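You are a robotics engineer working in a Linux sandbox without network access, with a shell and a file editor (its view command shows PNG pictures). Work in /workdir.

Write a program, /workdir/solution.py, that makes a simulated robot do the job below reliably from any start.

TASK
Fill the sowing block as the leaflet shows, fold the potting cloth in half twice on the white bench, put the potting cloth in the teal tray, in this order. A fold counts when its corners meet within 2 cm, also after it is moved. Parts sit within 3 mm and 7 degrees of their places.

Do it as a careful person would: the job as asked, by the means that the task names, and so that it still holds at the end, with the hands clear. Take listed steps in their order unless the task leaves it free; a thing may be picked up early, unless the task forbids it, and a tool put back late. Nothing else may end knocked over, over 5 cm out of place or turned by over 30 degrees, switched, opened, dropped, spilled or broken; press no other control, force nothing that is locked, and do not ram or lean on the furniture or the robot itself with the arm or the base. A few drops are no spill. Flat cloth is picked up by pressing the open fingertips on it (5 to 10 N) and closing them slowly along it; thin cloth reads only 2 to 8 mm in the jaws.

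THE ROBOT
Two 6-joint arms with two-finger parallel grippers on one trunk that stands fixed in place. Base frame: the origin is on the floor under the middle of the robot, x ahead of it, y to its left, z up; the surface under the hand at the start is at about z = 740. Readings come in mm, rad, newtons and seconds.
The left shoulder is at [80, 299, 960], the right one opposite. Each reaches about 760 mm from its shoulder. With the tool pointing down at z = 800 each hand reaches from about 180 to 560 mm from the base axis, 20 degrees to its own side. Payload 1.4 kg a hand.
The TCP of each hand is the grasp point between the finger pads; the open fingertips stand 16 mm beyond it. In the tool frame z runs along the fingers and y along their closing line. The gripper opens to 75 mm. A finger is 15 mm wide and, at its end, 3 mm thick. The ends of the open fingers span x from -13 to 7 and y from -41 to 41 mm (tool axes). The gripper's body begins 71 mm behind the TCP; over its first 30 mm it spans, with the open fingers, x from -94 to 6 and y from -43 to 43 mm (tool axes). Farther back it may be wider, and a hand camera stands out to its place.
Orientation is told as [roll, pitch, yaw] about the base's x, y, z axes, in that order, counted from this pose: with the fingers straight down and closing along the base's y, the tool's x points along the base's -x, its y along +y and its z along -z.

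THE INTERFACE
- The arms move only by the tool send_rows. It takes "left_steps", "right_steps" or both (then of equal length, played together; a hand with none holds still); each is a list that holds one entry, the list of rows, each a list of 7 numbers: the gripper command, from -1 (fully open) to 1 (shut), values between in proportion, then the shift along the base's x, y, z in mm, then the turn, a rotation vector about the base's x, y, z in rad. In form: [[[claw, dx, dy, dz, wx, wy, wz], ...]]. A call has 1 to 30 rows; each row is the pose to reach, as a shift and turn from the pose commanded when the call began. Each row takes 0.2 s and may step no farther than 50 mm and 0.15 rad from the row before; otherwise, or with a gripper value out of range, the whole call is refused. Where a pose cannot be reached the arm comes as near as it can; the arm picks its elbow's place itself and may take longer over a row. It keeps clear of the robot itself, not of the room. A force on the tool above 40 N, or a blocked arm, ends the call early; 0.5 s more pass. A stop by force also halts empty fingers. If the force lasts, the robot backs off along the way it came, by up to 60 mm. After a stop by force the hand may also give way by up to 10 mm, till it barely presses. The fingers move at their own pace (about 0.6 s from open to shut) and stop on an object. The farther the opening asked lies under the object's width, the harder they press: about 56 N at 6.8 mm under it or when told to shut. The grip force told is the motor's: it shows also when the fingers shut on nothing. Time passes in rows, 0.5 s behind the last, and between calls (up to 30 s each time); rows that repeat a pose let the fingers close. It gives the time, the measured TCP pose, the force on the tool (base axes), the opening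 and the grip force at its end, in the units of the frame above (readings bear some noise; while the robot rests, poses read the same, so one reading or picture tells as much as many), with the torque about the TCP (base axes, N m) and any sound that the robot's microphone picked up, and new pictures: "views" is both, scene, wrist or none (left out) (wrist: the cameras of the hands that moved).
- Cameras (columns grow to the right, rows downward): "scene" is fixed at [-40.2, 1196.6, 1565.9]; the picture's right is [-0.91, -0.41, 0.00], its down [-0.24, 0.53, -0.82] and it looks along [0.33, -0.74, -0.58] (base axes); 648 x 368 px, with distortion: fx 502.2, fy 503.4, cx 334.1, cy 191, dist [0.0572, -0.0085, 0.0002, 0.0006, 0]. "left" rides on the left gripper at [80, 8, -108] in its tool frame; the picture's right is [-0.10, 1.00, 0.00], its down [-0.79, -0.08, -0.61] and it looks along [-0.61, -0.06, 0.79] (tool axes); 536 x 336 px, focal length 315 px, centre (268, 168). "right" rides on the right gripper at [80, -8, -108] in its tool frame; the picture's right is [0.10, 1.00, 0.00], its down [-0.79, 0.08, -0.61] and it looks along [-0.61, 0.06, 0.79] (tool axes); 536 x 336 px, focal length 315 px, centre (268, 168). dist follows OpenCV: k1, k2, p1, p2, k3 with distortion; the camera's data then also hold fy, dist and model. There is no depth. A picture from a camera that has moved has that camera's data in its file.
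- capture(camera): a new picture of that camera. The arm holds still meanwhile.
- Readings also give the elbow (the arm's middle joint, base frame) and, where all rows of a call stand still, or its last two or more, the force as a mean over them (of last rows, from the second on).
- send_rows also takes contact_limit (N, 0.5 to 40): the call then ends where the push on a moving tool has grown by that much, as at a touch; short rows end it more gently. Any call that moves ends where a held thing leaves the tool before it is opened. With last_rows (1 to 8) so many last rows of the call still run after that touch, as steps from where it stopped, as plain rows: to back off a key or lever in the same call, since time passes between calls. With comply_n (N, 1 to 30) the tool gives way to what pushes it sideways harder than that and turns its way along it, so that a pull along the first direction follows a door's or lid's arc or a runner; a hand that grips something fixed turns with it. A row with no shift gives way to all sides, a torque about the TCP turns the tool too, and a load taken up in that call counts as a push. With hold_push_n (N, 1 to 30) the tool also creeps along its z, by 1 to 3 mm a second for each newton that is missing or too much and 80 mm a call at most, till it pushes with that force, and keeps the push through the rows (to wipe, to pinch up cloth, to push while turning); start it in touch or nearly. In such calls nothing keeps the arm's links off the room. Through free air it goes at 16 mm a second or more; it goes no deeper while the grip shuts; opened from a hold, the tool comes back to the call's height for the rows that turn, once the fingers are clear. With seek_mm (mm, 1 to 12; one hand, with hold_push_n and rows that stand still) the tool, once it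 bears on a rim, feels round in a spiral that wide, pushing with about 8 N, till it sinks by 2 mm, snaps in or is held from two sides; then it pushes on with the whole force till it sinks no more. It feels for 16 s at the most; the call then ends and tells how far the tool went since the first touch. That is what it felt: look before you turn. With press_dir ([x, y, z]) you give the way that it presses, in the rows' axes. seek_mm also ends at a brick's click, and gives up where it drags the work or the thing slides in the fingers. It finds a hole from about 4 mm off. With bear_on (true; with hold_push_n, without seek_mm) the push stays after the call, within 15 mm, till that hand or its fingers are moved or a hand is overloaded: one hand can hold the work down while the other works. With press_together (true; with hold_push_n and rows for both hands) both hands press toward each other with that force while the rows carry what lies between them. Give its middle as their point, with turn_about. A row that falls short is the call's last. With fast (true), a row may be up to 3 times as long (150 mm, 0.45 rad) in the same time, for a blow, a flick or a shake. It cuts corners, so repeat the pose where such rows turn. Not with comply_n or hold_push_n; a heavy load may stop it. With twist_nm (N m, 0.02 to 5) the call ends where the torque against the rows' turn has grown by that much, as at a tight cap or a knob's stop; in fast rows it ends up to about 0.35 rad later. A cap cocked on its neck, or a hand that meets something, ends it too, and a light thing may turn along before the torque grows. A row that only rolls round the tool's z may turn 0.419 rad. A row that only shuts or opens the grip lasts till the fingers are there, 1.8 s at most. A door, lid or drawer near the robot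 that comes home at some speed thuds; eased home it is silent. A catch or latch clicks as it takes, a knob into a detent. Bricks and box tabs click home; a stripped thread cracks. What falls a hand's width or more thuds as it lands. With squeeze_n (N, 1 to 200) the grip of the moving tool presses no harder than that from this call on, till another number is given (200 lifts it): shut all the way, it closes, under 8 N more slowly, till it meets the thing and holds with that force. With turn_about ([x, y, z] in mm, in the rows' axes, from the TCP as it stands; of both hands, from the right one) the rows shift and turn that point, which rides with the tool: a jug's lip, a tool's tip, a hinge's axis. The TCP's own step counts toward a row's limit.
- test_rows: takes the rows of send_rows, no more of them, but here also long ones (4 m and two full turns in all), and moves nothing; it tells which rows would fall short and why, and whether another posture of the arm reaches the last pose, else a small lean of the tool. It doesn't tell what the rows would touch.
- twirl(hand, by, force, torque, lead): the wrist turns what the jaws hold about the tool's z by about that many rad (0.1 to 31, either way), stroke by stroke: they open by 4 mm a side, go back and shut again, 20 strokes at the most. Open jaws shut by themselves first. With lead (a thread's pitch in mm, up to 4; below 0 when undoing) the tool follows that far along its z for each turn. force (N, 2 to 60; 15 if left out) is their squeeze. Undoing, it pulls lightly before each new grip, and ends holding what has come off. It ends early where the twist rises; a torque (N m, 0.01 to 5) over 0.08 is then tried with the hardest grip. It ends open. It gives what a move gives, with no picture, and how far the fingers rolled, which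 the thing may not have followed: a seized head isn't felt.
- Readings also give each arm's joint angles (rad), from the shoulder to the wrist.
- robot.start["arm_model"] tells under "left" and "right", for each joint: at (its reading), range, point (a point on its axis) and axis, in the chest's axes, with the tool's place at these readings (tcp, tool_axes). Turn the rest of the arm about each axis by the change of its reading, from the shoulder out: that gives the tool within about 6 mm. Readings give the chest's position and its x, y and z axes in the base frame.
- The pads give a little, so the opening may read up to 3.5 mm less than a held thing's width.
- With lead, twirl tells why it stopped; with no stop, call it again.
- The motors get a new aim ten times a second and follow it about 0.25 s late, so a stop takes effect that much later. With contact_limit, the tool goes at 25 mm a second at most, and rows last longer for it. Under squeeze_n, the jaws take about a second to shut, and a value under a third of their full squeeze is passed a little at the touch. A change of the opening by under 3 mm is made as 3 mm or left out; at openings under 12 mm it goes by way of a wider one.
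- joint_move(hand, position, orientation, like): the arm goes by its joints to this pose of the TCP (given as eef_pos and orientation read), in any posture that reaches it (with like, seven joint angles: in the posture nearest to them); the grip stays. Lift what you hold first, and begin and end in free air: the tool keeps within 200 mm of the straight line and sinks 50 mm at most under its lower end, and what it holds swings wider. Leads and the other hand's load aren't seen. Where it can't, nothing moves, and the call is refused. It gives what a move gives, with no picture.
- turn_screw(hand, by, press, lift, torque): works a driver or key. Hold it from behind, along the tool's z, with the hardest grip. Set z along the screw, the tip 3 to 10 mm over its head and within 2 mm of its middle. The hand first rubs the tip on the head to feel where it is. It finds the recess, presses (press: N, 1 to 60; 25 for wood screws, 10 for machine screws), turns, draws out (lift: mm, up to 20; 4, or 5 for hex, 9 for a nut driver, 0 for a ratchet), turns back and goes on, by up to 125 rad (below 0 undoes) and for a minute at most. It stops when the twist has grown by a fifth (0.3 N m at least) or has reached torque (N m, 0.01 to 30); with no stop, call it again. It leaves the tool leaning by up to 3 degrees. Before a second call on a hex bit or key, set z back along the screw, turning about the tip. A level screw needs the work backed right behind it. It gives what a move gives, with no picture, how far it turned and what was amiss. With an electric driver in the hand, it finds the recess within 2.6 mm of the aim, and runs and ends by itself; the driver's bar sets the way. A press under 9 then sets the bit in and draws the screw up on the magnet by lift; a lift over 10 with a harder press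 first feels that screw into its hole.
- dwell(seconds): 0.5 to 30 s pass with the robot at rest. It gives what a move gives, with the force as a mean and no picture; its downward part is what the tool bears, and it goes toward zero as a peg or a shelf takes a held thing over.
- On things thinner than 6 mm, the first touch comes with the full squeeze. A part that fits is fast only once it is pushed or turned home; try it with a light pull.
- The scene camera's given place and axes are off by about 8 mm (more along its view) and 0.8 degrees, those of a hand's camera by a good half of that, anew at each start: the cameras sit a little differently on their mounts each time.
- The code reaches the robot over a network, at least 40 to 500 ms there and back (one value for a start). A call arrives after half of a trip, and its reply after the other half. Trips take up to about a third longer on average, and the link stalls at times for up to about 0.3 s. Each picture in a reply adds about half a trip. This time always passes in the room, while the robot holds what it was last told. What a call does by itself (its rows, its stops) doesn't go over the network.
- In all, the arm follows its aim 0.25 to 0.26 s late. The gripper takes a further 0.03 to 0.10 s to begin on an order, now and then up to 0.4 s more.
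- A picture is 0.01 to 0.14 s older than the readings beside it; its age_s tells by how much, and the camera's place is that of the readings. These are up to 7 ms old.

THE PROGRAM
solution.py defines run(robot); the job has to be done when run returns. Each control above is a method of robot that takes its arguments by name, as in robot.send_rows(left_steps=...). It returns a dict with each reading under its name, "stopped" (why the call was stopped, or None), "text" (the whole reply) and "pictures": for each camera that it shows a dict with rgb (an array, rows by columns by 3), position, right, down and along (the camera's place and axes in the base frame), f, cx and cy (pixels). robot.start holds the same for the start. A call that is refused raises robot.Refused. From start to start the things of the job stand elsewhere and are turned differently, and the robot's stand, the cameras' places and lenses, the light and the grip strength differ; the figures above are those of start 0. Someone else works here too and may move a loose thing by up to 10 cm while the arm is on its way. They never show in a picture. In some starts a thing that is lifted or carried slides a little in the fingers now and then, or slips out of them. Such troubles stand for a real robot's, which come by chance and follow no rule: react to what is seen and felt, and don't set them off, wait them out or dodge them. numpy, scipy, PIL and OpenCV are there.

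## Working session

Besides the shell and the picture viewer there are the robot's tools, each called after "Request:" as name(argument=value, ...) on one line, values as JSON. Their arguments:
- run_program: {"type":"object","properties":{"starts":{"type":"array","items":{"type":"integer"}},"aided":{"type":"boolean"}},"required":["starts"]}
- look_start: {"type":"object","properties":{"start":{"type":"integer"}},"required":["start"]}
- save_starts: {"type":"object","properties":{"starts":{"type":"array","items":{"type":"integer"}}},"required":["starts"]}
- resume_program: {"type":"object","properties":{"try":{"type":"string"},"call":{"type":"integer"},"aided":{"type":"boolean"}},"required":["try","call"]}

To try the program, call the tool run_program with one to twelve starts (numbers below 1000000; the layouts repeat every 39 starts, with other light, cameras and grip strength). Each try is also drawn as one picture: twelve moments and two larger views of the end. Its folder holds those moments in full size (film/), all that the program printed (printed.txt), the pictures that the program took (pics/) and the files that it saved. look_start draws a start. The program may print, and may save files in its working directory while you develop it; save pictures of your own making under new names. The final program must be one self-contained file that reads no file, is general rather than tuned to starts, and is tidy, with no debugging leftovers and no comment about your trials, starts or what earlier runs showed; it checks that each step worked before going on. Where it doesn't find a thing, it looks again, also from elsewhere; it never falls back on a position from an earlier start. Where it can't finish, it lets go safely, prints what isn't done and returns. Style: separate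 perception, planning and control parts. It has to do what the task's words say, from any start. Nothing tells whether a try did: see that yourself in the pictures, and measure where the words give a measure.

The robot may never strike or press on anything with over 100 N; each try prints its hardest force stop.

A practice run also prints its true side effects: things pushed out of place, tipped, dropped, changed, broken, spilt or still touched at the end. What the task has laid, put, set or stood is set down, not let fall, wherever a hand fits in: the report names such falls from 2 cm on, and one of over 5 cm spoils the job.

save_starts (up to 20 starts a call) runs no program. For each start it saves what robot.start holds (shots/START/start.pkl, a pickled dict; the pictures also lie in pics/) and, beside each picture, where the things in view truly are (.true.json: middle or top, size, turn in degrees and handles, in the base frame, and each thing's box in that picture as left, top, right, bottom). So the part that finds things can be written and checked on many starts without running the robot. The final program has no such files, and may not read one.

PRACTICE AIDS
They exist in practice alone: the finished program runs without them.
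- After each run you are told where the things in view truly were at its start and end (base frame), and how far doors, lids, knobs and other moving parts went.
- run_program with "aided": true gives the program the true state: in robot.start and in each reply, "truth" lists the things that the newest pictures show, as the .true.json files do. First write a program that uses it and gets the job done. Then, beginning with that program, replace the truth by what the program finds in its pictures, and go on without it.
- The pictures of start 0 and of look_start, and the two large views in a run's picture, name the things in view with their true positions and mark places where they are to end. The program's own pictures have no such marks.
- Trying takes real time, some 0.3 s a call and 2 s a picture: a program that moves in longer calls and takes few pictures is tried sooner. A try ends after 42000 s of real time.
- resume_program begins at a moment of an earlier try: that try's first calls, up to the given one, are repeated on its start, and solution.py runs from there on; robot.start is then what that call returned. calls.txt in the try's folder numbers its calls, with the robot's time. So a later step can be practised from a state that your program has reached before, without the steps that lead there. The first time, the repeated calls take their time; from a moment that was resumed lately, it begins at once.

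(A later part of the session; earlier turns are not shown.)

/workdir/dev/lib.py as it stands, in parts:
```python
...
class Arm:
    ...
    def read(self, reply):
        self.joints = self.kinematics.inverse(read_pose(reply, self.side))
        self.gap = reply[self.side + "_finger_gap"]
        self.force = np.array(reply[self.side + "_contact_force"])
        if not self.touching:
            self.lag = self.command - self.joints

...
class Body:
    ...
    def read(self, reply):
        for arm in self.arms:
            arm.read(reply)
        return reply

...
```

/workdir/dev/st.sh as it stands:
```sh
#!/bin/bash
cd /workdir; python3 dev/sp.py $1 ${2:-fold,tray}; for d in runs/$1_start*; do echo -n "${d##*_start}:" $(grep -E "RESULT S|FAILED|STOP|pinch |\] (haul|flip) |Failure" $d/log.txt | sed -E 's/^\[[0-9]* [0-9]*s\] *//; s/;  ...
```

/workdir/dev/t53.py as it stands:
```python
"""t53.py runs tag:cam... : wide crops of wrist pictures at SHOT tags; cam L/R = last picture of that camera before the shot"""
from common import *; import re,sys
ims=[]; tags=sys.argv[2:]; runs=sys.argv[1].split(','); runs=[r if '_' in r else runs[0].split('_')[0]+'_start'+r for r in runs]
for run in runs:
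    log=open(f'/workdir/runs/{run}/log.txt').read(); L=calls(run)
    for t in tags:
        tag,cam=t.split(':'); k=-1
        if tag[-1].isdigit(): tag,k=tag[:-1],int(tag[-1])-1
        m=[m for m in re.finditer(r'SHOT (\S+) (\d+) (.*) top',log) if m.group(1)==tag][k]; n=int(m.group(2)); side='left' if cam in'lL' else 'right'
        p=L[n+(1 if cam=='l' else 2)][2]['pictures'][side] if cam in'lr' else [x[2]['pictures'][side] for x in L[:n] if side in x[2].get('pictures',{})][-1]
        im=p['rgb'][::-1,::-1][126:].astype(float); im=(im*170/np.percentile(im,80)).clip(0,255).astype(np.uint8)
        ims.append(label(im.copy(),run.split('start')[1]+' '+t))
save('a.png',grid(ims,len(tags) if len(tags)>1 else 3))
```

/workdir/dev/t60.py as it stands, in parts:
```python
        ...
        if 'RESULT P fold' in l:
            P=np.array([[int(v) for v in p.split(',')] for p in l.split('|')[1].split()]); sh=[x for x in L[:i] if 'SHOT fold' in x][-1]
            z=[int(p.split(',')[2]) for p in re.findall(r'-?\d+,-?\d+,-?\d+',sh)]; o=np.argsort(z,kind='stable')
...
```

Request:
run_program(starts=[2,11,12,13,16,23,55,94,133,172,211,250], aided=true)

```text
start 2: the program ran to its end; ended at 377 s after 236 calls; force stops 0; side effects: none; picture: runs/061_start2/film.png
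truly, at the start (base frame, mm): sowing block middle [602.0, 335.0, 754.0], turned -88.0 degrees; red seed tube middle [461.0, 261.0, 769.0], turned 18.0 degrees; yellow seed tube middle [381.0, 247.0, 769.0], turned -112.0 degrees; blue seed tube middle [480.0, 395.0, 769.0], turned -179.0 degrees; green seed tube middle [518.0, 515.0, 769.0], turned -113.0 degrees; purple seed tube middle [424.0, 319.0, 769.0], turned -180.0 degrees; soil tamper middle [424.0, 428.0, 775.0], turned -5.0 degrees; dust blower middle [399.0, 518.0, 782.0], turned 89.0 degrees; leaf brush middle [368.0, 426.0, 781.0], turned -34.0 degrees; dropper bottle middle [464.0, 210.0, 780.0], turned 21.0 degrees; seedling dibber middle [325.0, 114.0, 784.0], turned -52.0 degrees; potting cloth middle [538.0, 19.0, 741.0], its own corners [[355.0, 180.0, 742.0], [369.0, -144.0, 741.0], [712.0, -135.0, 741.0], [698.0, 189.0, 741.0]], 100% lying open; white bench top [648.0, 50.0, 740.0], turned -90.0 degrees; teal tray top [562.0, -343.0, 744.0], turned -69.0 degrees
truly, at the end (base frame, mm): sowing block middle [602.0, 335.0, 754.0], turned -88.0 degrees; red seed tube middle [461.0, 261.0, 769.0], turned 18.0 degrees; yellow seed tube middle [381.0, 247.0, 769.0], turned -112.0 degrees; blue seed tube middle [480.0, 395.0, 769.0], turned -179.0 degrees; green seed tube middle [518.0, 515.0, 769.0], turned -113.0 degrees; purple seed tube middle [424.0, 319.0, 769.0], turned -180.0 degrees; soil tamper middle [424.0, 428.0, 775.0], turned -5.0 degrees; dust blower middle [399.0, 518.0, 782.0], turned 89.0 degrees; leaf brush middle [368.0, 426.0, 781.0], turned -34.0 degrees; dropper bottle middle [464.0, 210.0, 780.0], turned 21.0 degrees; potting cloth middle [570.0, -327.0, 749.0],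 its own corners [[472.0, -280.0, 758.0], [478.0, -263.0, 745.0], [476.0, -262.0, 747.0], [487.0, -264.0, 757.0]], 27% lying open; white bench top [648.0, 50.0, 740.0], turned -90.0 degrees; teal tray top [562.0, -343.0, 744.0], turned -69.0 degrees; teal tray middle [562.0, -343.0, 752.0], turned -69.0 degrees; potted olive haworthia middle [913.0, -385.0, 787.0], turned -88.0 degrees; potted blunt-leaved haworthia middle [928.0, -290.0, 778.0], turned -95.0 degrees

start 11: the program ran to its end; ended at 442 s after 234 calls; force stops 0; side effects: none; picture: runs/061_start11/film.png
truly, at the start (base frame, mm): sowing block middle [598.0, 337.0, 754.0], turned -72.0 degrees; red seed tube middle [437.0, 446.0, 769.0], turned 99.0 degrees; yellow seed tube middle [401.0, 359.0, 769.0], turned -3.0 degrees; blue seed tube middle [552.0, 142.0, 769.0], turned 13.0 degrees; green seed tube middle [464.0, 218.0, 769.0], turned -7.0 degrees; purple seed tube middle [344.0, 147.0, 769.0], turned 26.0 degrees; soil tamper middle [332.0, 318.0, 775.0], turned -93.0 degrees; dust blower middle [287.0, 375.0, 782.0], turned 103.0 degrees; leaf brush middle [390.0, 304.0, 781.0], turned -36.0 degrees; dropper bottle middle [473.0, 120.0, 780.0], turned 164.0 degrees; seedling dibber middle [300.0, 211.0, 784.0], turned 17.0 degrees; potting cloth middle [457.0, -96.0, 741.0], its own corners [[272.0, 62.0, 742.0], [291.0, -261.0, 741.0], [634.0, -247.0, 741.0], [614.0, 76.0, 741.0]], 100% lying open; white bench top [598.0, -50.0, 740.0], turned -90.0 degrees; teal tray top [582.0, -432.0, 744.0], turned -78.0 degrees
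truly, at the end (base frame, mm): sowing block middle [598.0, 337.0, 754.0], turned -72.0 degrees; red seed tube middle [437.0, 446.0, 769.0], turned 99.0 degrees; yellow seed tube middle [401.0, 359.0, 769.0], turned -3.0 degrees; blue seed tube middle [552.0, 142.0, 769.0], turned 13.0 degrees; soil tamper middle [332.0, 318.0, 775.0], turned -93.0 degrees; leaf brush middle [390.0, 304.0, 781.0], turned -36.0 degrees; dropper bottle middle [473.0, 120.0, 780.0], turned 164.0 degrees; seedling dibber middle [300.0, 211.0, 784.0], turned 17.0 degrees; potting cloth middle [588.0, -419.0, 749.0], its own corners [[488.0, -373.0, 755.0], [503.0, -347.0, 745.0], [501.0, -344.0, 747.0], [509.0, -348.0, 758.0]], 28% lying open; white bench top [598.0, -50.0, 740.0], turned -90.0 degrees; teal tray top [582.0, -432.0, 744.0], turned -78.0 degrees; teal tray middle [582.0, -432.0, 752.0], turned -78.0 degrees; potted blunt-leaved haworthia middle [878.0, -390.0, 778.0], turned -95.0 degrees; potted olive haworthia middle [863.0, -485.0, 787.0], turned -88.0 degrees; black point tile middle [301.0, 856.0, 766.0], turned -90.0 degrees; potted sparse haworthia middle [878.0, -580.0, 782.0], turned -81.0 degrees

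start 12: the program ran to its end; ended at 379 s after 241 calls; force stops 0; side effects: none; picture: runs/061_start12/film.png
truly, at the start (base frame, mm): sowing block middle [676.0, 299.0, 754.0], turned -73.0 degrees; red seed tube middle [481.0, 439.0, 769.0], turned 110.0 degrees; yellow seed tube middle [379.0, 232.0, 769.0], turned 161.0 degrees; blue seed tube middle [474.0, 162.0, 769.0], turned 109.0 degrees; green seed tube middle [332.0, 110.0, 769.0], turned 102.0 degrees; purple seed tube middle [336.0, 291.0, 769.0], turned 71.0 degrees; soil tamper middle [529.0, 166.0, 775.0], turned 84.0 degrees; dust blower middle [478.0, 251.0, 782.0], turned -126.0 degrees; leaf brush middle [537.0, 346.0, 781.0], turned -121.0 degrees; dropper bottle middle [431.0, 111.0, 780.0], turned -172.0 degrees; seedling dibber middle [367.0, 346.0, 784.0], turned 129.0 degrees; potting cloth middle [532.0, -103.0, 741.0], its own corners [[341.0, 47.0, 742.0], [373.0, -275.0, 741.0], [714.0, -247.0, 741.0], [682.0, 75.0, 741.0]], 100% lying open; white bench top [648.0, -50.0, 740.0], turned -90.0 degrees; teal tray top [624.0, -404.0, 744.0], turned -89.0 degrees
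truly, at the end (base frame, mm): sowing block middle [676.0, 299.0, 754.0], turned -73.0 degrees; red seed tube middle [481.0, 439.0, 769.0], turned 110.0 degrees; blue seed tube middle [474.0, 162.0, 769.0], turned 109.0 degrees; purple seed tube middle [336.0, 291.0, 769.0], turned 71.0 degrees; soil tamper middle [529.0, 166.0, 775.0], turned 84.0 degrees; dust blower middle [478.0, 251.0, 782.0], turned -126.0 degrees; leaf brush middle [537.0, 346.0, 781.0], turned -121.0 degrees; seedling dibber middle [367.0, 346.0, 784.0], turned 129.0 degrees; potting cloth middle [638.0, -401.0, 749.0], its own corners [[573.0, -315.0, 757.0], [588.0, -301.0, 745.0], [582.0, -300.0, 747.0], [591.0, -308.0, 758.0]], 27% lying open; white bench top [648.0, -50.0, 740.0], turned -90.0 degrees; teal tray top [624.0, -404.0, 744.0], turned -89.0 degrees; teal tray middle [624.0, -404.0, 752.0], turned -89.0 degrees; black point tile middle [351.0, 856.0, 766.0], turned -90.0 degrees

start 13: the program ran to its end; ended at 506 s after 252 calls; force stops 0; side effects: none; picture: runs/061_start13/film.png
truly, at the start (base frame, mm): sowing block middle [623.0, 280.0, 754.0], turned -88.0 degrees; red seed tube middle [672.0, 474.0, 769.0], turned 107.0 degrees; yellow seed tube middle [474.0, 239.0, 769.0], turned 177.0 degrees; blue seed tube middle [526.0, 207.0, 769.0], turned 41.0 degrees; green seed tube middle [496.0, 316.0, 769.0], turned -158.0 degrees; purple seed tube middle [453.0, 480.0, 769.0], turned 36.0 degrees; soil tamper middle [341.0, 192.0, 775.0], turned -159.0 degrees; dust blower middle [434.0, 379.0, 782.0], turned -24.0 degrees; leaf brush middle [400.0, 163.0, 781.0], turned -118.0 degrees; dropper bottle middle [465.0, 160.0,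 780.0], turned 138.0 degrees; seedling dibber middle [386.0, 468.0, 784.0], turned -163.0 degrees; potting cloth middle [562.0, -51.0, 741.0], its own corners [[371.0, 99.0, 742.0], [403.0, -223.0, 741.0], [744.0, -195.0, 741.0], [712.0, 127.0, 741.0]], 100% lying open; white bench top [648.0, 0.0, 740.0], turned -90.0 degrees; teal tray top [611.0, -352.0, 744.0], turned -95.0 degrees
truly, at the end (base frame, mm): sowing block middle [623.0, 280.0, 754.0], turned -88.0 degrees; red seed tube middle [672.0, 474.0, 769.0], turned 107.0 degrees; yellow seed tube middle [474.0, 239.0, 769.0], turned 177.0 degrees; blue seed tube middle [526.0, 207.0, 769.0], turned 41.0 degrees; green seed tube middle [496.0, 316.0, 769.0], turned -158.0 degrees; purple seed tube middle [453.0, 480.0, 769.0], turned 36.0 degrees; soil tamper middle [341.0, 192.0, 775.0], turned -159.0 degrees; dust blower middle [434.0, 379.0, 782.0], turned -24.0 degrees; leaf brush middle [400.0, 163.0, 781.0], turned -118.0 degrees; dropper bottle middle [465.0, 160.0, 780.0], turned 138.0 degrees; seedling dibber middle [386.0, 468.0, 784.0], turned -163.0 degrees; potting cloth middle [608.0, -345.0, 750.0], its own corners [[527.0, -284.0, 759.0], [547.0, -253.0, 745.0], [522.0, -269.0, 745.0], [542.0, -270.0, 764.0]], 28% lying open; white bench top [648.0, 0.0, 740.0], turned -90.0 degrees; teal tray top [611.0, -352.0, 744.0], turned -95.0 degrees; teal tray middle [611.0, -352.0, 752.0], turned -95.0 degrees

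start 16: the program ran to its end; ended at 388 s after 238 calls; force stops 0; side effects: none; picture: runs/061_start16/film.png
truly, at the start (base frame, mm): sowing block middle [499.0, 247.0, 754.0], turned -96.0 degrees; red seed tube middle [197.0, 170.0, 769.0], turned -68.0 degrees; yellow seed tube middle [308.0, 392.0, 769.0], turned 50.0 degrees; blue seed tube middle [356.0, 390.0, 769.0], turned -172.0 degrees; green seed tube middle [210.0, 452.0, 769.0], turned -107.0 degrees; purple seed tube middle [184.0, 294.0, 769.0], turned -54.0 degrees; soil tamper middle [307.0, 143.0, 775.0], turned 129.0 degrees; dust blower middle [359.0, 301.0, 782.0], turned -43.0 degrees; leaf brush middle [221.0, 356.0, 781.0], turned 102.0 degrees; dropper bottle middle [277.0, 293.0, 780.0], turned -9.0 degrees; seedling dibber middle [312.0, 219.0, 784.0], turned -116.0 degrees; potting cloth middle [379.0, -95.0, 741.0], its own corners [[187.0, 54.0, 742.0], [221.0, -268.0, 741.0], [562.0, -238.0, 741.0], [528.0, 84.0, 741.0]], 100% lying open; white bench top [498.0, -50.0, 740.0], turned -90.0 degrees; teal tray top [497.0, -458.0, 744.0], turned -101.0 degrees
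truly, at the end (base frame, mm): sowing block middle [499.0, 247.0, 754.0], turned -96.0 degrees; red seed tube middle [197.0, 170.0, 769.0], turned -68.0 degrees; yellow seed tube middle [308.0, 392.0, 769.0], turned 50.0 degrees; blue seed tube middle [356.0, 390.0, 769.0], turned -172.0 degrees; green seed tube middle [210.0, 452.0, 769.0], turned -107.0 degrees; purple seed tube middle [184.0, 294.0, 769.0], turned -54.0 degrees; soil tamper middle [307.0, 143.0, 775.0], turned 129.0 degrees; dust blower middle [359.0, 301.0, 782.0], turned -43.0 degrees; leaf brush middle [221.0, 356.0, 781.0], turned 102.0 degrees; dropper bottle middle [277.0, 293.0, 780.0], turned -9.0 degrees; seedling dibber middle [312.0, 219.0, 784.0], turned -116.0 degrees; potting cloth middle [497.0, -453.0, 749.0], its own corners [[419.0, -376.0, 758.0], [429.0, -363.0, 745.0], [428.0, -364.0, 747.0], [438.0, -365.0, 749.0]], 27% lying open; white bench top [498.0, -50.0, 740.0], turned -90.0 degrees; teal tray top [497.0, -458.0, 744.0], turned -101.0 degrees; teal tray middle [497.0, -458.0, 752.0], turned -101.0 degrees; potted olive haworthia middle [763.0, -485.0, 787.0], turned -88.0 degrees

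start 23: the program ran to its end; ended at 477 s after 279 calls; force stops 0; side effects: none; picture: runs/061_start23/film.png
truly, at the start (base frame, mm): sowing block middle [634.0, 317.0, 754.0], turned -136.0 degrees; red seed tube middle [496.0, 102.0, 769.0], turned 103.0 degrees; yellow seed tube middle [463.0, 477.0, 769.0], turned 175.0 degrees; blue seed tube middle [445.0, 114.0, 769.0], turned -31.0 degrees; green seed tube middle [361.0, 245.0, 769.0], turned -168.0 degrees; purple seed tube middle [336.0, 317.0, 769.0], turned -143.0 degrees; soil tamper middle [465.0, 384.0, 775.0], turned 179.0 degrees; dust blower middle [400.0, 183.0, 782.0], turned -84.0 degrees; leaf brush middle [358.0, 111.0, 781.0], turned 102.0 degrees; dropper bottle middle [421.0, 236.0, 780.0], turned -96.0 degrees; seedling dibber middle [405.0, 337.0, 784.0], turned 12.0 degrees; potting cloth middle [574.0, -100.0, 741.0], its own corners [[385.0, 53.0, 742.0], [412.0, -269.0, 741.0], [754.0, -246.0, 741.0], [727.0, 76.0, 741.0]], 100% lying open; white bench top [648.0, -50.0, 740.0], turned -90.0 degrees; teal tray top [640.0, -447.0, 744.0], turned -96.0 degrees
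truly, at the end (base frame, mm): sowing block middle [634.0, 317.0, 754.0], turned -136.0 degrees; red seed tube middle [496.0, 102.0, 769.0], turned 103.0 degrees; yellow seed tube middle [463.0, 477.0, 769.0], turned 175.0 degrees; soil tamper middle [465.0, 384.0, 775.0], turned 179.0 degrees; dropper bottle middle [421.0, 236.0, 780.0], turned -96.0 degrees; seedling dibber middle [405.0, 337.0, 784.0], turned 12.0 degrees; potting cloth middle [638.0, -422.0, 749.0], its own corners [[562.0, -355.0, 754.0], [576.0, -343.0, 745.0], [562.0, -336.0, 745.0], [567.0, -336.0, 763.0]], 29% lying open; white bench top [648.0, -50.0, 740.0], turned -90.0 degrees; teal tray top [640.0, -447.0, 744.0], turned -96.0 degrees; teal tray middle [640.0, -447.0, 752.0], turned -96.0 degrees; black point tile middle [351.0, 856.0, 766.0], turned -90.0 degrees

start 55: the program ran to its end; ended at 419 s after 241 calls; force stops 0; side effects: none; picture: runs/061_start55/film.png
truly, at the start (base frame, mm): sowing block middle [499.0, 247.0, 754.0], turned -96.0 degrees; red seed tube middle [197.0, 170.0, 769.0], turned -68.0 degrees; yellow seed tube middle [308.0, 392.0, 769.0], turned 50.0 degrees; blue seed tube middle [356.0, 390.0, 769.0], turned -172.0 degrees; green seed tube middle [210.0, 452.0, 769.0], turned -107.0 degrees; purple seed tube middle [184.0, 294.0, 769.0], turned -54.0 degrees; soil tamper middle [307.0, 143.0, 775.0], turned 129.0 degrees; dust blower middle [359.0, 301.0, 782.0], turned -43.0 degrees; leaf brush middle [221.0, 356.0, 781.0], turned 102.0 degrees; dropper bottle middle [277.0, 293.0, 780.0], turned -9.0 degrees; seedling dibber middle [312.0, 219.0, 784.0], turned -116.0 degrees; potting cloth middle [379.0,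 -95.0, 741.0], its own corners [[187.0, 54.0, 742.0], [221.0, -268.0, 741.0], [562.0, -238.0, 741.0], [528.0, 84.0, 741.0]], 100% lying open; white bench top [498.0, -50.0, 740.0], turned -90.0 degrees; sowing leaflet middle [720.0, 210.0, 873.0], turned -87.0 degrees
truly, at the end (base frame, mm): sowing block middle [499.0, 247.0, 754.0], turned -96.0 degrees; yellow seed tube middle [308.0, 392.0, 769.0], turned 50.0 degrees; blue seed tube middle [356.0, 390.0, 769.0], turned -172.0 degrees; green seed tube middle [210.0, 452.0, 769.0], turned -107.0 degrees; purple seed tube middle [184.0, 294.0, 769.0], turned -54.0 degrees; soil tamper middle [307.0, 143.0, 775.0], turned 129.0 degrees; dust blower middle [359.0, 301.0, 782.0], turned -43.0 degrees; leaf brush middle [221.0, 356.0, 781.0], turned 102.0 degrees; dropper bottle middle [277.0, 293.0, 780.0], turned -9.0 degrees; seedling dibber middle [312.0, 219.0, 784.0], turned -116.0 degrees; potting cloth middle [506.0, -456.0, 750.0], its own corners [[455.0, -381.0, 764.0], [460.0, -360.0, 745.0], [423.0, -382.0, 745.0], [449.0, -350.0, 749.0]], 28% lying open; white bench top [498.0, -50.0, 740.0], turned -90.0 degrees; teal tray top [497.0, -458.0, 744.0], turned -101.0 degrees; teal tray middle [497.0, -458.0, 752.0], turned -101.0 degrees; potted olive haworthia middle [763.0, -485.0, 787.0], turned -88.0 degrees; potted sparse haworthia middle [778.0, -580.0, 782.0], turned -81.0 degrees

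start 94: the program ran to its end; ended at 377 s after 232 calls; force stops 0; side effects: none; picture: runs/061_start94/film.png
truly, at the start (base frame, mm): sowing block middle [499.0, 247.0, 754.0], turned -96.0 degrees; red seed tube middle [197.0, 170.0, 769.0], turned -68.0 degrees; yellow seed tube middle [308.0, 392.0, 769.0], turned 50.0 degrees; blue seed tube middle [356.0, 390.0, 769.0], turned -172.0 degrees; green seed tube middle [210.0, 452.0, 769.0], turned -107.0 degrees; purple seed tube middle [184.0, 294.0, 769.0], turned -54.0 degrees; soil tamper middle [307.0, 143.0, 775.0], turned 129.0 degrees; dust blower middle [359.0, 301.0, 782.0], turned -43.0 degrees; leaf brush middle [221.0, 356.0, 781.0], turned 102.0 degrees; dropper bottle middle [277.0, 293.0, 780.0], turned -9.0 degrees; seedling dibber middle [312.0, 219.0, 784.0], turned -116.0 degrees; potting cloth middle [379.0, -95.0, 741.0], its own corners [[187.0, 54.0, 742.0], [221.0, -268.0, 741.0], [562.0, -238.0, 741.0], [528.0, 84.0, 741.0]], 100% lying open; white bench top [498.0, -50.0, 740.0], turned -90.0 degrees
truly, at the end (base frame, mm): sowing block middle [499.0, 247.0, 754.0], turned -96.0 degrees; red seed tube middle [197.0, 170.0, 769.0], turned -68.0 degrees; yellow seed tube middle [308.0, 392.0, 769.0], turned 50.0 degrees; blue seed tube middle [356.0, 390.0, 769.0], turned -172.0 degrees; green seed tube middle [210.0, 452.0, 769.0], turned -107.0 degrees; purple seed tube middle [184.0, 294.0, 769.0], turned -54.0 degrees; soil tamper middle [307.0, 143.0, 775.0], turned 129.0 degrees; dust blower middle [359.0, 301.0, 782.0], turned -43.0 degrees; leaf brush middle [221.0, 356.0, 781.0], turned 102.0 degrees; dropper bottle middle [277.0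, 293.0, 780.0], turned -9.0 degrees; seedling dibber middle [312.0, 219.0, 784.0], turned -116.0 degrees; potting cloth middle [492.0, -454.0, 749.0], its own corners [[409.0, -394.0, 759.0], [435.0, -361.0, 745.0], [416.0, -373.0, 745.0], [415.0, -372.0, 758.0]], 27% lying open; white bench top [498.0, -50.0, 740.0], turned -90.0 degrees; teal tray top [497.0, -458.0, 744.0], turned -101.0 degrees; teal tray middle [497.0, -458.0, 752.0], turned -101.0 degrees; potted olive haworthia middle [763.0, -485.0, 787.0], turned -88.0 degrees

start 133: the program ran to its end; ended at 468 s after 239 calls; force stops 0; side effects: none; picture: runs/061_start133/film.png
truly, at the start (base frame, mm): sowing block middle [499.0, 247.0, 754.0], turned -96.0 degrees; red seed tube middle [197.0, 170.0, 769.0], turned -68.0 degrees; yellow seed tube middle [308.0, 392.0, 769.0], turned 50.0 degrees; blue seed tube middle [356.0, 390.0, 769.0], turned -172.0 degrees; green seed tube middle [210.0, 452.0, 769.0], turned -107.0 degrees; purple seed tube middle [184.0, 294.0, 769.0], turned -54.0 degrees; soil tamper middle [307.0, 143.0, 775.0], turned 129.0 degrees; dust blower middle [359.0, 301.0, 782.0], turned -43.0 degrees; leaf brush middle [221.0, 356.0, 781.0], turned 102.0 degrees; dropper bottle middle [277.0, 293.0, 780.0], turned -9.0 degrees; seedling dibber middle [312.0, 219.0, 784.0], turned -116.0 degrees; potting cloth middle [379.0, -95.0, 741.0], its own corners [[187.0, 54.0, 742.0], [221.0, -268.0, 741.0], [562.0, -238.0, 741.0], [528.0, 84.0, 741.0]], 100% lying open; white bench top [498.0, -50.0, 740.0], turned -90.0 degrees; teal tray top [497.0, -458.0, 744.0], turned -101.0 degrees
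truly, at the end (base frame, mm): sowing block middle [499.0, 247.0, 754.0], turned -96.0 degrees; yellow seed tube middle [308.0, 392.0, 769.0], turned 50.0 degrees; blue seed tube middle [356.0, 390.0, 769.0], turned -172.0 degrees; green seed tube middle [210.0, 452.0, 769.0], turned -107.0 degrees; purple seed tube middle [184.0, 294.0, 769.0], turned -54.0 degrees; soil tamper middle [307.0, 143.0, 775.0], turned 129.0 degrees; dust blower middle [359.0, 301.0, 782.0], turned -43.0 degrees; leaf brush middle [221.0, 356.0, 781.0], turned 102.0 degrees; dropper bottle middle [277.0, 293.0, 780.0], turned -9.0 degrees; seedling dibber middle [312.0, 219.0, 784.0], turned -116.0 degrees; potting cloth middle [501.0, -447.0, 749.0], its own corners [[411.0, -381.0, 755.0], [435.0, -357.0, 745.0], [431.0, -357.0, 747.0], [441.0, -364.0, 759.0]], 28% lying open; teal tray top [497.0, -458.0, 744.0], turned -101.0 degrees; teal tray middle [497.0, -458.0, 752.0], turned -101.0 degrees; potted olive haworthia middle [763.0, -485.0, 787.0], turned -88.0 degrees; potted sparse haworthia middle [778.0, -580.0, 782.0], turned -81.0 degrees; potted blunt-leaved haworthia middle [778.0, -390.0, 778.0], turned -95.0 degrees

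start 172: the program ran to its end; ended at 467 s after 246 calls; force stops 0; side effects: none; picture: runs/061_start172/film.png
truly, at the start (base frame, mm): sowing block middle [499.0, 247.0, 754.0], turned -96.0 degrees; red seed tube middle [197.0, 170.0, 769.0], turned -68.0 degrees; yellow seed tube middle [308.0, 392.0, 769.0], turned 50.0 degrees; blue seed tube middle [356.0, 390.0, 769.0], turned -172.0 degrees; green seed tube middle [210.0, 452.0, 769.0], turned -107.0 degrees; purple seed tube middle [184.0, 294.0, 769.0], turned -54.0 degrees; soil tamper middle [307.0, 143.0, 775.0], turned 129.0 degrees; dust blower middle [359.0, 301.0, 782.0], turned -43.0 degrees; leaf brush middle [221.0, 356.0, 781.0], turned 102.0 degrees; dropper bottle middle [277.0, 293.0, 780.0], turned -9.0 degrees; seedling dibber middle [312.0, 219.0, 784.0], turned -116.0 degrees; potting cloth middle [379.0, -95.0, 741.0], its own corners [[187.0, 54.0, 742.0], [221.0, -268.0, 741.0], [562.0, -238.0, 741.0], [528.0, 84.0, 741.0]], 100% lying open; white bench top [498.0, -50.0, 740.0], turned -90.0 degrees; sowing leaflet middle [720.0, 210.0, 873.0], turned -87.0 degrees
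truly, at the end (base frame, mm): sowing block middle [499.0, 247.0, 754.0], turned -96.0 degrees; red seed tube middle [197.0, 170.0, 769.0], turned -68.0 degrees; yellow seed tube middle [308.0, 392.0, 769.0], turned 50.0 degrees; blue seed tube middle [356.0, 390.0, 769.0], turned -172.0 degrees; green seed tube middle [210.0, 452.0, 769.0], turned -107.0 degrees; purple seed tube middle [184.0, 294.0, 769.0], turned -54.0 degrees; soil tamper middle [307.0, 143.0, 775.0], turned 129.0 degrees; dust blower middle [359.0, 301.0, 782.0], turned -43.0 degrees; leaf brush middle [221.0, 356.0, 781.0], turned 102.0 degrees; dropper bottle middle [277.0, 293.0, 780.0], turned -9.0 degrees; seedling dibber middle [312.0, 219.0, 784.0], turned -116.0 degrees; potting cloth middle [506.0, -448.0, 749.0], its own corners [[419.0, -376.0, 760.0], [451.0, -352.0, 745.0], [448.0, -350.0, 747.0], [452.0, -353.0, 750.0]], 28% lying open; white bench top [498.0, -50.0, 740.0], turned -90.0 degrees; teal tray top [497.0, -458.0, 744.0], turned -101.0 degrees; teal tray middle [497.0, -458.0, 752.0], turned -101.0 degrees; potted olive haworthia middle [763.0, -485.0, 787.0], turned -88.0 degrees

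start 211: the program ran to its end; ended at 380 s after 240 calls; force stops 0; side effects: none; picture: runs/061_start211/film.png
truly, at the start (base frame, mm): sowing block middle [499.0, 247.0, 754.0], turned -96.0 degrees; red seed tube middle [197.0, 170.0, 769.0], turned -68.0 degrees; yellow seed tube middle [308.0, 392.0, 769.0], turned 50.0 degrees; blue seed tube middle [356.0, 390.0, 769.0], turned -172.0 degrees; green seed tube middle [210.0, 452.0, 769.0], turned -107.0 degrees; purple seed tube middle [184.0, 294.0, 769.0], turned -54.0 degrees; soil tamper middle [307.0, 143.0, 775.0], turned 129.0 degrees; dust blower middle [359.0, 301.0, 782.0], turned -43.0 degrees; leaf brush middle [221.0, 356.0, 781.0], turned 102.0 degrees; dropper bottle middle [277.0, 293.0, 780.0], turned -9.0 degrees; seedling dibber middle [312.0, 219.0, 784.0], turned -116.0 degrees; potting cloth middle [379.0, -95.0, 741.0], its own corners [[187.0, 54.0, 742.0], [221.0, -268.0, 741.0], [562.0, -238.0, 741.0], [528.0, 84.0, 741.0]], 100% lying open; white bench top [498.0, -50.0, 740.0], turned -90.0 degrees
truly, at the end (base frame, mm): sowing block middle [499.0, 247.0, 754.0], turned -96.0 degrees; yellow seed tube middle [308.0, 392.0, 769.0], turned 50.0 degrees; blue seed tube middle [356.0, 390.0, 769.0], turned -172.0 degrees; green seed tube middle [210.0, 452.0, 769.0], turned -107.0 degrees; purple seed tube middle [184.0, 294.0, 769.0], turned -54.0 degrees; dust blower middle [359.0, 301.0, 782.0], turned -43.0 degrees; leaf brush middle [221.0, 356.0, 781.0], turned 102.0 degrees; dropper bottle middle [277.0, 293.0, 780.0], turned -9.0 degrees; seedling dibber middle [312.0, 219.0, 784.0], turned -116.0 degrees; potting cloth middle [497.0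, -456.0, 749.0], its own corners [[411.0, -394.0, 761.0], [444.0, -359.0, 745.0], [420.0, -371.0, 745.0], [431.0, -369.0, 759.0]], 28% lying open; white bench top [498.0, -50.0, 740.0], turned -90.0 degrees; teal tray top [497.0, -458.0, 744.0], turned -101.0 degrees; teal tray middle [497.0, -458.0, 752.0], turned -101.0 degrees; potted olive haworthia middle [763.0, -485.0, 787.0], turned -88.0 degrees; potted blunt-leaved haworthia middle [778.0, -390.0, 778.0], turned -95.0 degrees; potted sparse haworthia middle [778.0, -580.0, 782.0], turned -81.0 degrees

start 250: the program ran to its end; ended at 392 s after 236 calls; force stops 0; side effects: none; picture: runs/061_start250/film.png
truly, at the start (base frame, mm): sowing block middle [499.0, 247.0, 754.0], turned -96.0 degrees; red seed tube middle [197.0, 170.0, 769.0], turned -68.0 degrees; yellow seed tube middle [308.0, 392.0, 769.0], turned 50.0 degrees; blue seed tube middle [356.0, 390.0, 769.0], turned -172.0 degrees; green seed tube middle [210.0, 452.0, 769.0], turned -107.0 degrees; purple seed tube middle [184.0, 294.0, 769.0], turned -54.0 degrees; soil tamper middle [307.0, 143.0, 775.0], turned 129.0 degrees; dust blower middle [359.0, 301.0, 782.0], turned -43.0 degrees; leaf brush middle [221.0, 356.0, 781.0], turned 102.0 degrees; dropper bottle middle [277.0, 293.0, 780.0], turned -9.0 degrees; seedling dibber middle [312.0, 219.0, 784.0], turned -116.0 degrees; potting cloth middle [379.0, -95.0, 741.0], its own corners [[187.0, 54.0, 742.0], [221.0, -268.0, 741.0], [562.0, -238.0, 741.0], [528.0, 84.0, 741.0]], 100% lying open; white bench top [498.0, -50.0, 740.0], turned -90.0 degrees; sowing leaflet middle [720.0, 210.0, 873.0], turned -87.0 degrees
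truly, at the end (base frame, mm): sowing block middle [499.0, 247.0, 754.0], turned -96.0 degrees; red seed tube middle [197.0, 170.0, 769.0], turned -68.0 degrees; yellow seed tube middle [308.0, 392.0, 769.0], turned 50.0 degrees; blue seed tube middle [356.0, 390.0, 769.0], turned -172.0 degrees; green seed tube middle [210.0, 452.0, 769.0], turned -107.0 degrees; purple seed tube middle [184.0, 294.0, 769.0], turned -54.0 degrees; soil tamper middle [307.0, 143.0, 775.0], turned 129.0 degrees; dust blower middle [359.0, 301.0, 782.0], turned -43.0 degrees; leaf brush middle [221.0, 356.0, 781.0], turned 102.0 degrees; dropper bottle middle [277.0, 293.0, 780.0], turned -9.0 degrees; seedling dibber middle [312.0, 219.0, 784.0], turned -116.0 degrees; potting cloth middle [505.0, -445.0, 749.0], its own corners [[436.0, -364.0, 758.0], [441.0, -352.0, 745.0], [440.0, -350.0, 747.0], [454.0, -358.0, 760.0]], 27% lying open; teal tray top [497.0, -458.0, 744.0], turned -101.0 degrees; teal tray middle [497.0, -458.0, 752.0], turned -101.0 degrees; potted olive haworthia middle [763.0, -485.0, 787.0], turned -88.0 degrees
```

```bash
cd /workdir; python3 dev/sp.py 061 fold,gripped,tray; dev/st.sh 061 | tail -1 | fold -w 4000; cd dev;  python3 t53.py 061_start2,11,133,172,16,12 gripped:r in:r
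```

```text
2    g4.2/3.1 | fold 12/6 -4,0,9 -1,-5,9 -4,-2,-2 | G3.1 | gripped 22/20 -18,3,12 -2,-9,10 -4,-2,-2 | tray 22/22 -17,7,11 -4,-10,10 -1,-2,-2
11   g4.2/3.6 | fold 15/5 -1,1,12 1,-2,11 -4,-2,-2 | G3.1 | gripped 26/24 -20,11,12 0,-3,11 -3,-3,-2 | tray 33/33 -27,16,8 -5,-8,11 -3,-2,-2
12   g4.5/3.6 | fold 14/9 -2,3,9 0,-2,9 -1,-6,-2 | G3.2 | gripped 15/11 -6,0,10 0,-8,11 1,-6,-2 | tray 24/21 -17,5,10 -5,-11,11 1,-6,-2
13   g3.6/3.3 | fold 28/28 1,-8,11 11,-18,18 13,-25,0 | G3.4 | gripped 34/31 -11,-9,15 6,-19,18 16,-24,0 | tray 39/37 -15,-6,14 0,-20,19 18,-24,0
16   g3.2/2.4 | fold 20/14 9,-4,14 9,-7,3 -4,-1,-1 | G3.2 | gripped 21/18 -9,2,12 5,-9,2 -4,-1,-2 | tray 24/22 -13,7,11 0,-10,2 1,-1,-2
23   g2.5/2.5 | fold 21/15 -4,-14,13 3,-4,16 -6,-14,-1 | G9.4 | gripped 21/16 -12,-10,11 1,-5,18 -2,-15,0 | tray 22/20 -19,-2,9 0,-5,18 -6,-15,0
55   g3.0/2.0 | fold 51/48 25,-41,18 40,-20,4 18,-27,0 | G3.0 | gripped 47/47 10,-36,20 40,-23,4 16,-29,0 | tray 43/43 9,-31,19 38,-17,4 31,-30,0
94   g3.8/3.2 | fold 27/23 -9,-2,14 7,0,14 8,-16,0 | G3.2 | gripped 34/31 -16,1,14 7,0,14 10,-17,0 | tray 44/42 -22,5,14 1,1,13 14,-18,0
133  g3.8/3.5 | fold 17/9 6,2,13 7,-4,8 -1,-3,-2 | G4.0 | gripped 27/27 -19,12,12 -1,-8,12 -3,-4,-2 | tray 35/34 -26,17,8 -6,-11,12 0,-4,-2
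172  g3.4/4.9 | fold 19/16 -8,7,12 5,-3,3 -2,-4,-2 | G3.4 | gripped 40/38 -32,15,15 2,-1,3 -1,-3,-2 | tray 43/40 -32,22,13 -2,-5,3 -1,-3,-2
211  g4.1/4.2 | fold 32/28 -6,0,15 9,-10,14 11,-22,0 | G3.5 | gripped 44/41 -21,0,18 8,-11,15 14,-20,0 | tray 51/48 -24,6,16 4,-11,14 15,-22,0
250  g3.9/5.1 | fold 17/10 6,-1,12 6,-6,9 -4,-2,-2 | G3.0 | gripped 17/16 -8,5,11 0,-9,12 -4,-1,-2 | tray 21/19 -15,1,11 -5,-15,13 -2,-1,-2
11: p[2.3 2.3] S7 S7 flip0.8 p[4.7 3.9] haul0.1 p[3.4] ; 12: p[2.3 2.3] S7 S6 flip0.7 p[5.9 3.8] haul0.2 p[4.4] ; 13: p[2.3 2.3] S7 S9 flip0.4 p[4.2 3.4] haul0.1 p[3.5] ; 133: p[2.5 2.5] S7 S7 flip0.3 p[8.0 3.8] p[4.0 3.5] haul0.1 p[4.8] ; 16: p[1.9 2.2] S11 S11 flip0.4 p[3.8 8.4] p[3.8 5.4] haul0.1 p[6.5] ; 172: p[2.3 2.3] S7 S7 flip0.3 p[9.9 4.9] p[9.9 4.9] p[9.9 4.9] haul0.0 p[3.8] ; 2: p[2.1 2.1] S7 S8 flip0.4 p[4.4 3.4] haul0.1 p[3.1] ; 211: p[2.4 2.2] S7 S7 flip0.3 p[5.9 4.2] haul0.1 p[3.8] ; 23: p[2.5 2.5] S24 S24 flip1.8 S23 flip0.3 p[2.9 7.9] p[2.5 6.5] p[2.5 4.7] haul0.1 p[9.7] ; 250: p[2.3 2.3] S7 S8 flip0.4 p[6.9 5.3] p[3.9 5.3] haul0.1 p[9.2] ; 55: p[8.5 2.0] p[6.5 2.0] p[2.0 2.0] S8 S7 flip0.4 p[3.2 5.0] haul0.0 p[5.0] ; 94: p[2.2 2.2] S7 S7 flip0.3 p[3.8 3.5] haul0.0 p[3.5] ; 
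```

View /workdir/view/a.png

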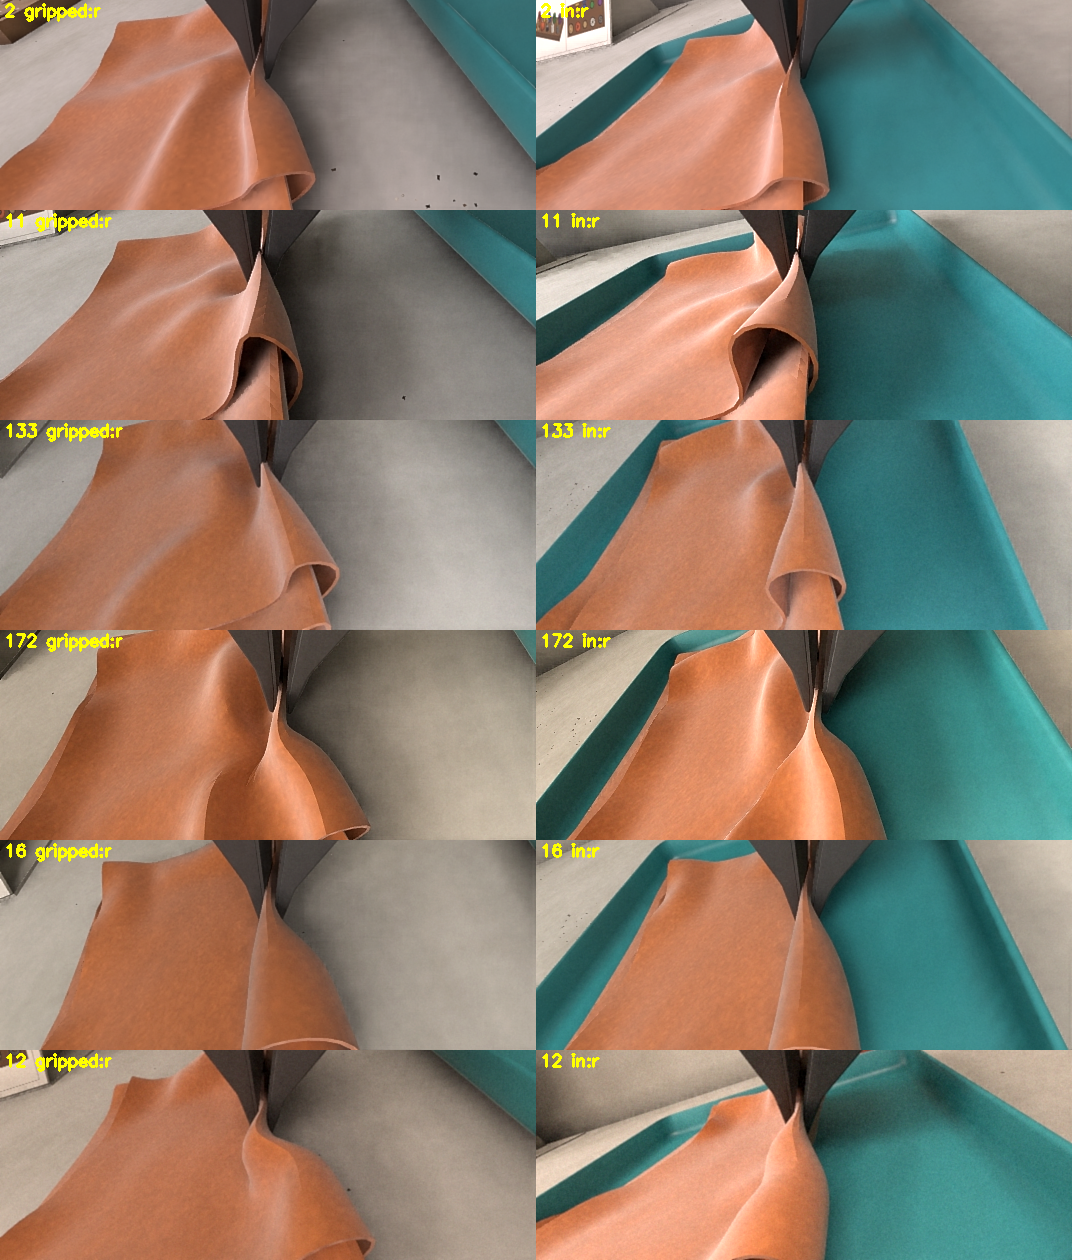

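```bash
cd /workdir/dev; cat > t71.py <<'E'
"""t71.py RUN starts : c1-c2 (far end) and c0-c3 (near end) at the flip's shots, base axes"""
from common import *; import re,sys
for st in sys.argv[2].split(','):
    log=open(f'/workdir/runs/{sys.argv[1]}_start{st}/log.txt').read(); out=[]
    log=log[log.index('SHOT press'):]
    for m in re.finditer(r'SHOT (press|pinched|in|laid|under) (\d+) (.*) top (\d+) g (\S+) (\S+)',log[:log.index('SHOT fold')]):
        C=np.array([[int(v) for v in c.split(',')] for c in m.group(3).split()])
        out.append('%s %d,%d/%d,%d,%d'%(m.group(1)[:3],*(C[1]-C[2])[:2],*(C[0]-C[3])))
    print(st,' | '.join(out))
E
python3 t71.py 061 13,94,211,55,2,11,12,133,250,172,16; python3 t71.py 060 172,133,16,55,211,250; python3 t53.py 061_start13,94,211,2,11 pinched:l pinched:r
```

```text
13 pre -4,-8/-5,5,-6 | pin 12,-24/1,7,-7 | in 13,-24/-1,7,-8 | in 13,-24/-2,7,-7 | lai 13,-23/-2,6,-7 | und 19,-21/-12,4,-14
94 pre -3,-2/-5,5,-2 | pin 10,-18/1,3,-6 | in 7,-17/-1,3,-6 | in 7,-17/-3,3,-6 | lai 7,-17/-3,3,-7 | und 8,-18/-19,-1,6
211 pre -3,-2/-4,6,-5 | pin 7,-21/1,6,-5 | in 7,-20/0,6,-5 | in 7,-20/-1,6,-5 | lai 7,-22/-2,5,-5 | und 7,-24/-19,11,9
55 pre -7,-1/-7,0,-1 | pin 9,-31/6,9,-34 | in 11,-31/-3,12,-34 | in 11,-31/-9,10,-33 | lai 10,-31/-12,10,-32 | und 11,-31/-13,-16,12
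2 pre -5,-3/-5,6,-2 | pin -5,-1/1,3,-4 | in -4,-1/-1,2,-4 | in -4,-2/-1,3,-5 | lai -4,-2/-2,3,-5 | und -4,-1/-4,4,1
11 pre -4,-2/-5,5,-2 | pin -4,-1/1,3,-2 | in -4,-2/0,3,-3 | in -4,-2/-1,3,-3 | lai -4,-2/-1,3,-3 | und -4,-2/-2,1,1
12 pre -5,-1/-5,4,-2 | pin -1,-6/0,4,-5 | in 0,-6/0,4,-4 | in 0,-6/-1,4,-4 | lai -1,-6/-1,4,-4 | und 0,-7/-3,4,1
133 pre -5,-2/-5,5,-2 | pin -4,-1/2,7,-4 | in -3,-4/0,8,-4 | in -3,-4/-1,8,-4 | lai -2,-4/-2,8,-4 | und -3,-4/3,4,6
250 pre -4,-2/-5,6,-2 | pin -4,-1/2,9,-7 | in -3,-1/-2,10,-6 | in -3,-1/-3,9,-6 | lai -3,-1/-3,8,-6 | und -4,-1/2,2,0
172 pre -4,-1/-7,4,-6 | pin -2,-4/2,19,-33 | in -2,-3/-10,19,-30 | in -2,-3/-15,16,-29 | lai -2,-3/-17,15,-29 | und -2,-3/-17,9,11
16 pre -5,0/-8,7,-2 | pin -5,1/3,9,-30 | in -4,1/-6,10,-28 | in -4,0/-9,8,-27 | lai -5,0/-11,7,-27 | und -4,1/3,0,1
172 pre -4,-1/-5,6,-2 | pin 8,-17/1,7,-6 | in 8,-17/-1,7,-6 | in 8,-17/-3,6,-5 | lai 8,-16/-3,6,-5 | und 8,-17/-15,9,11
133 pre -5,-1/-5,6,-5 | pin -3,-6/2,4,-10 | in -2,-7/-1,4,-9 | in -2,-7/-2,3,-9 | lai -2,-6/-4,3,-9 | und -2,-7/-6,6,-2
16 pre -4,-1/-3,7,-2 | pin -5,-1/2,6,-5 | in -3,-2/0,6,-5 | in -3,-2/-1,5,-5 | lai -4,-1/-1,6,-5 | und -4,-1/-3,3,1
55 pre -7,1/-7,4,-2 | pin -5,-3/2,2,-34 | in -4,-5/-8,4,-32 | in -4,-5/-11,2,-31 | lai -4,-4/-13,1,-31 | und -4,-4/-4,-2,1
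211 pre -7,2/-7,4,-2 | pin -3,-1/3,7,-32 | in -4,-2/-8,9,-30 | in -4,-3/-11,6,-30 | lai -5,-2/-12,5,-30 | und -5,-2/-8,6,1
250 pre -7,1/-7,5,-3 | pin -4,-2/1,6,-9 | in -2,-5/-1,6,-8 | in -2,-5/-3,6,-9 | lai -2,-4/-4,5,-9 | und -2,-5/1,0,2
```

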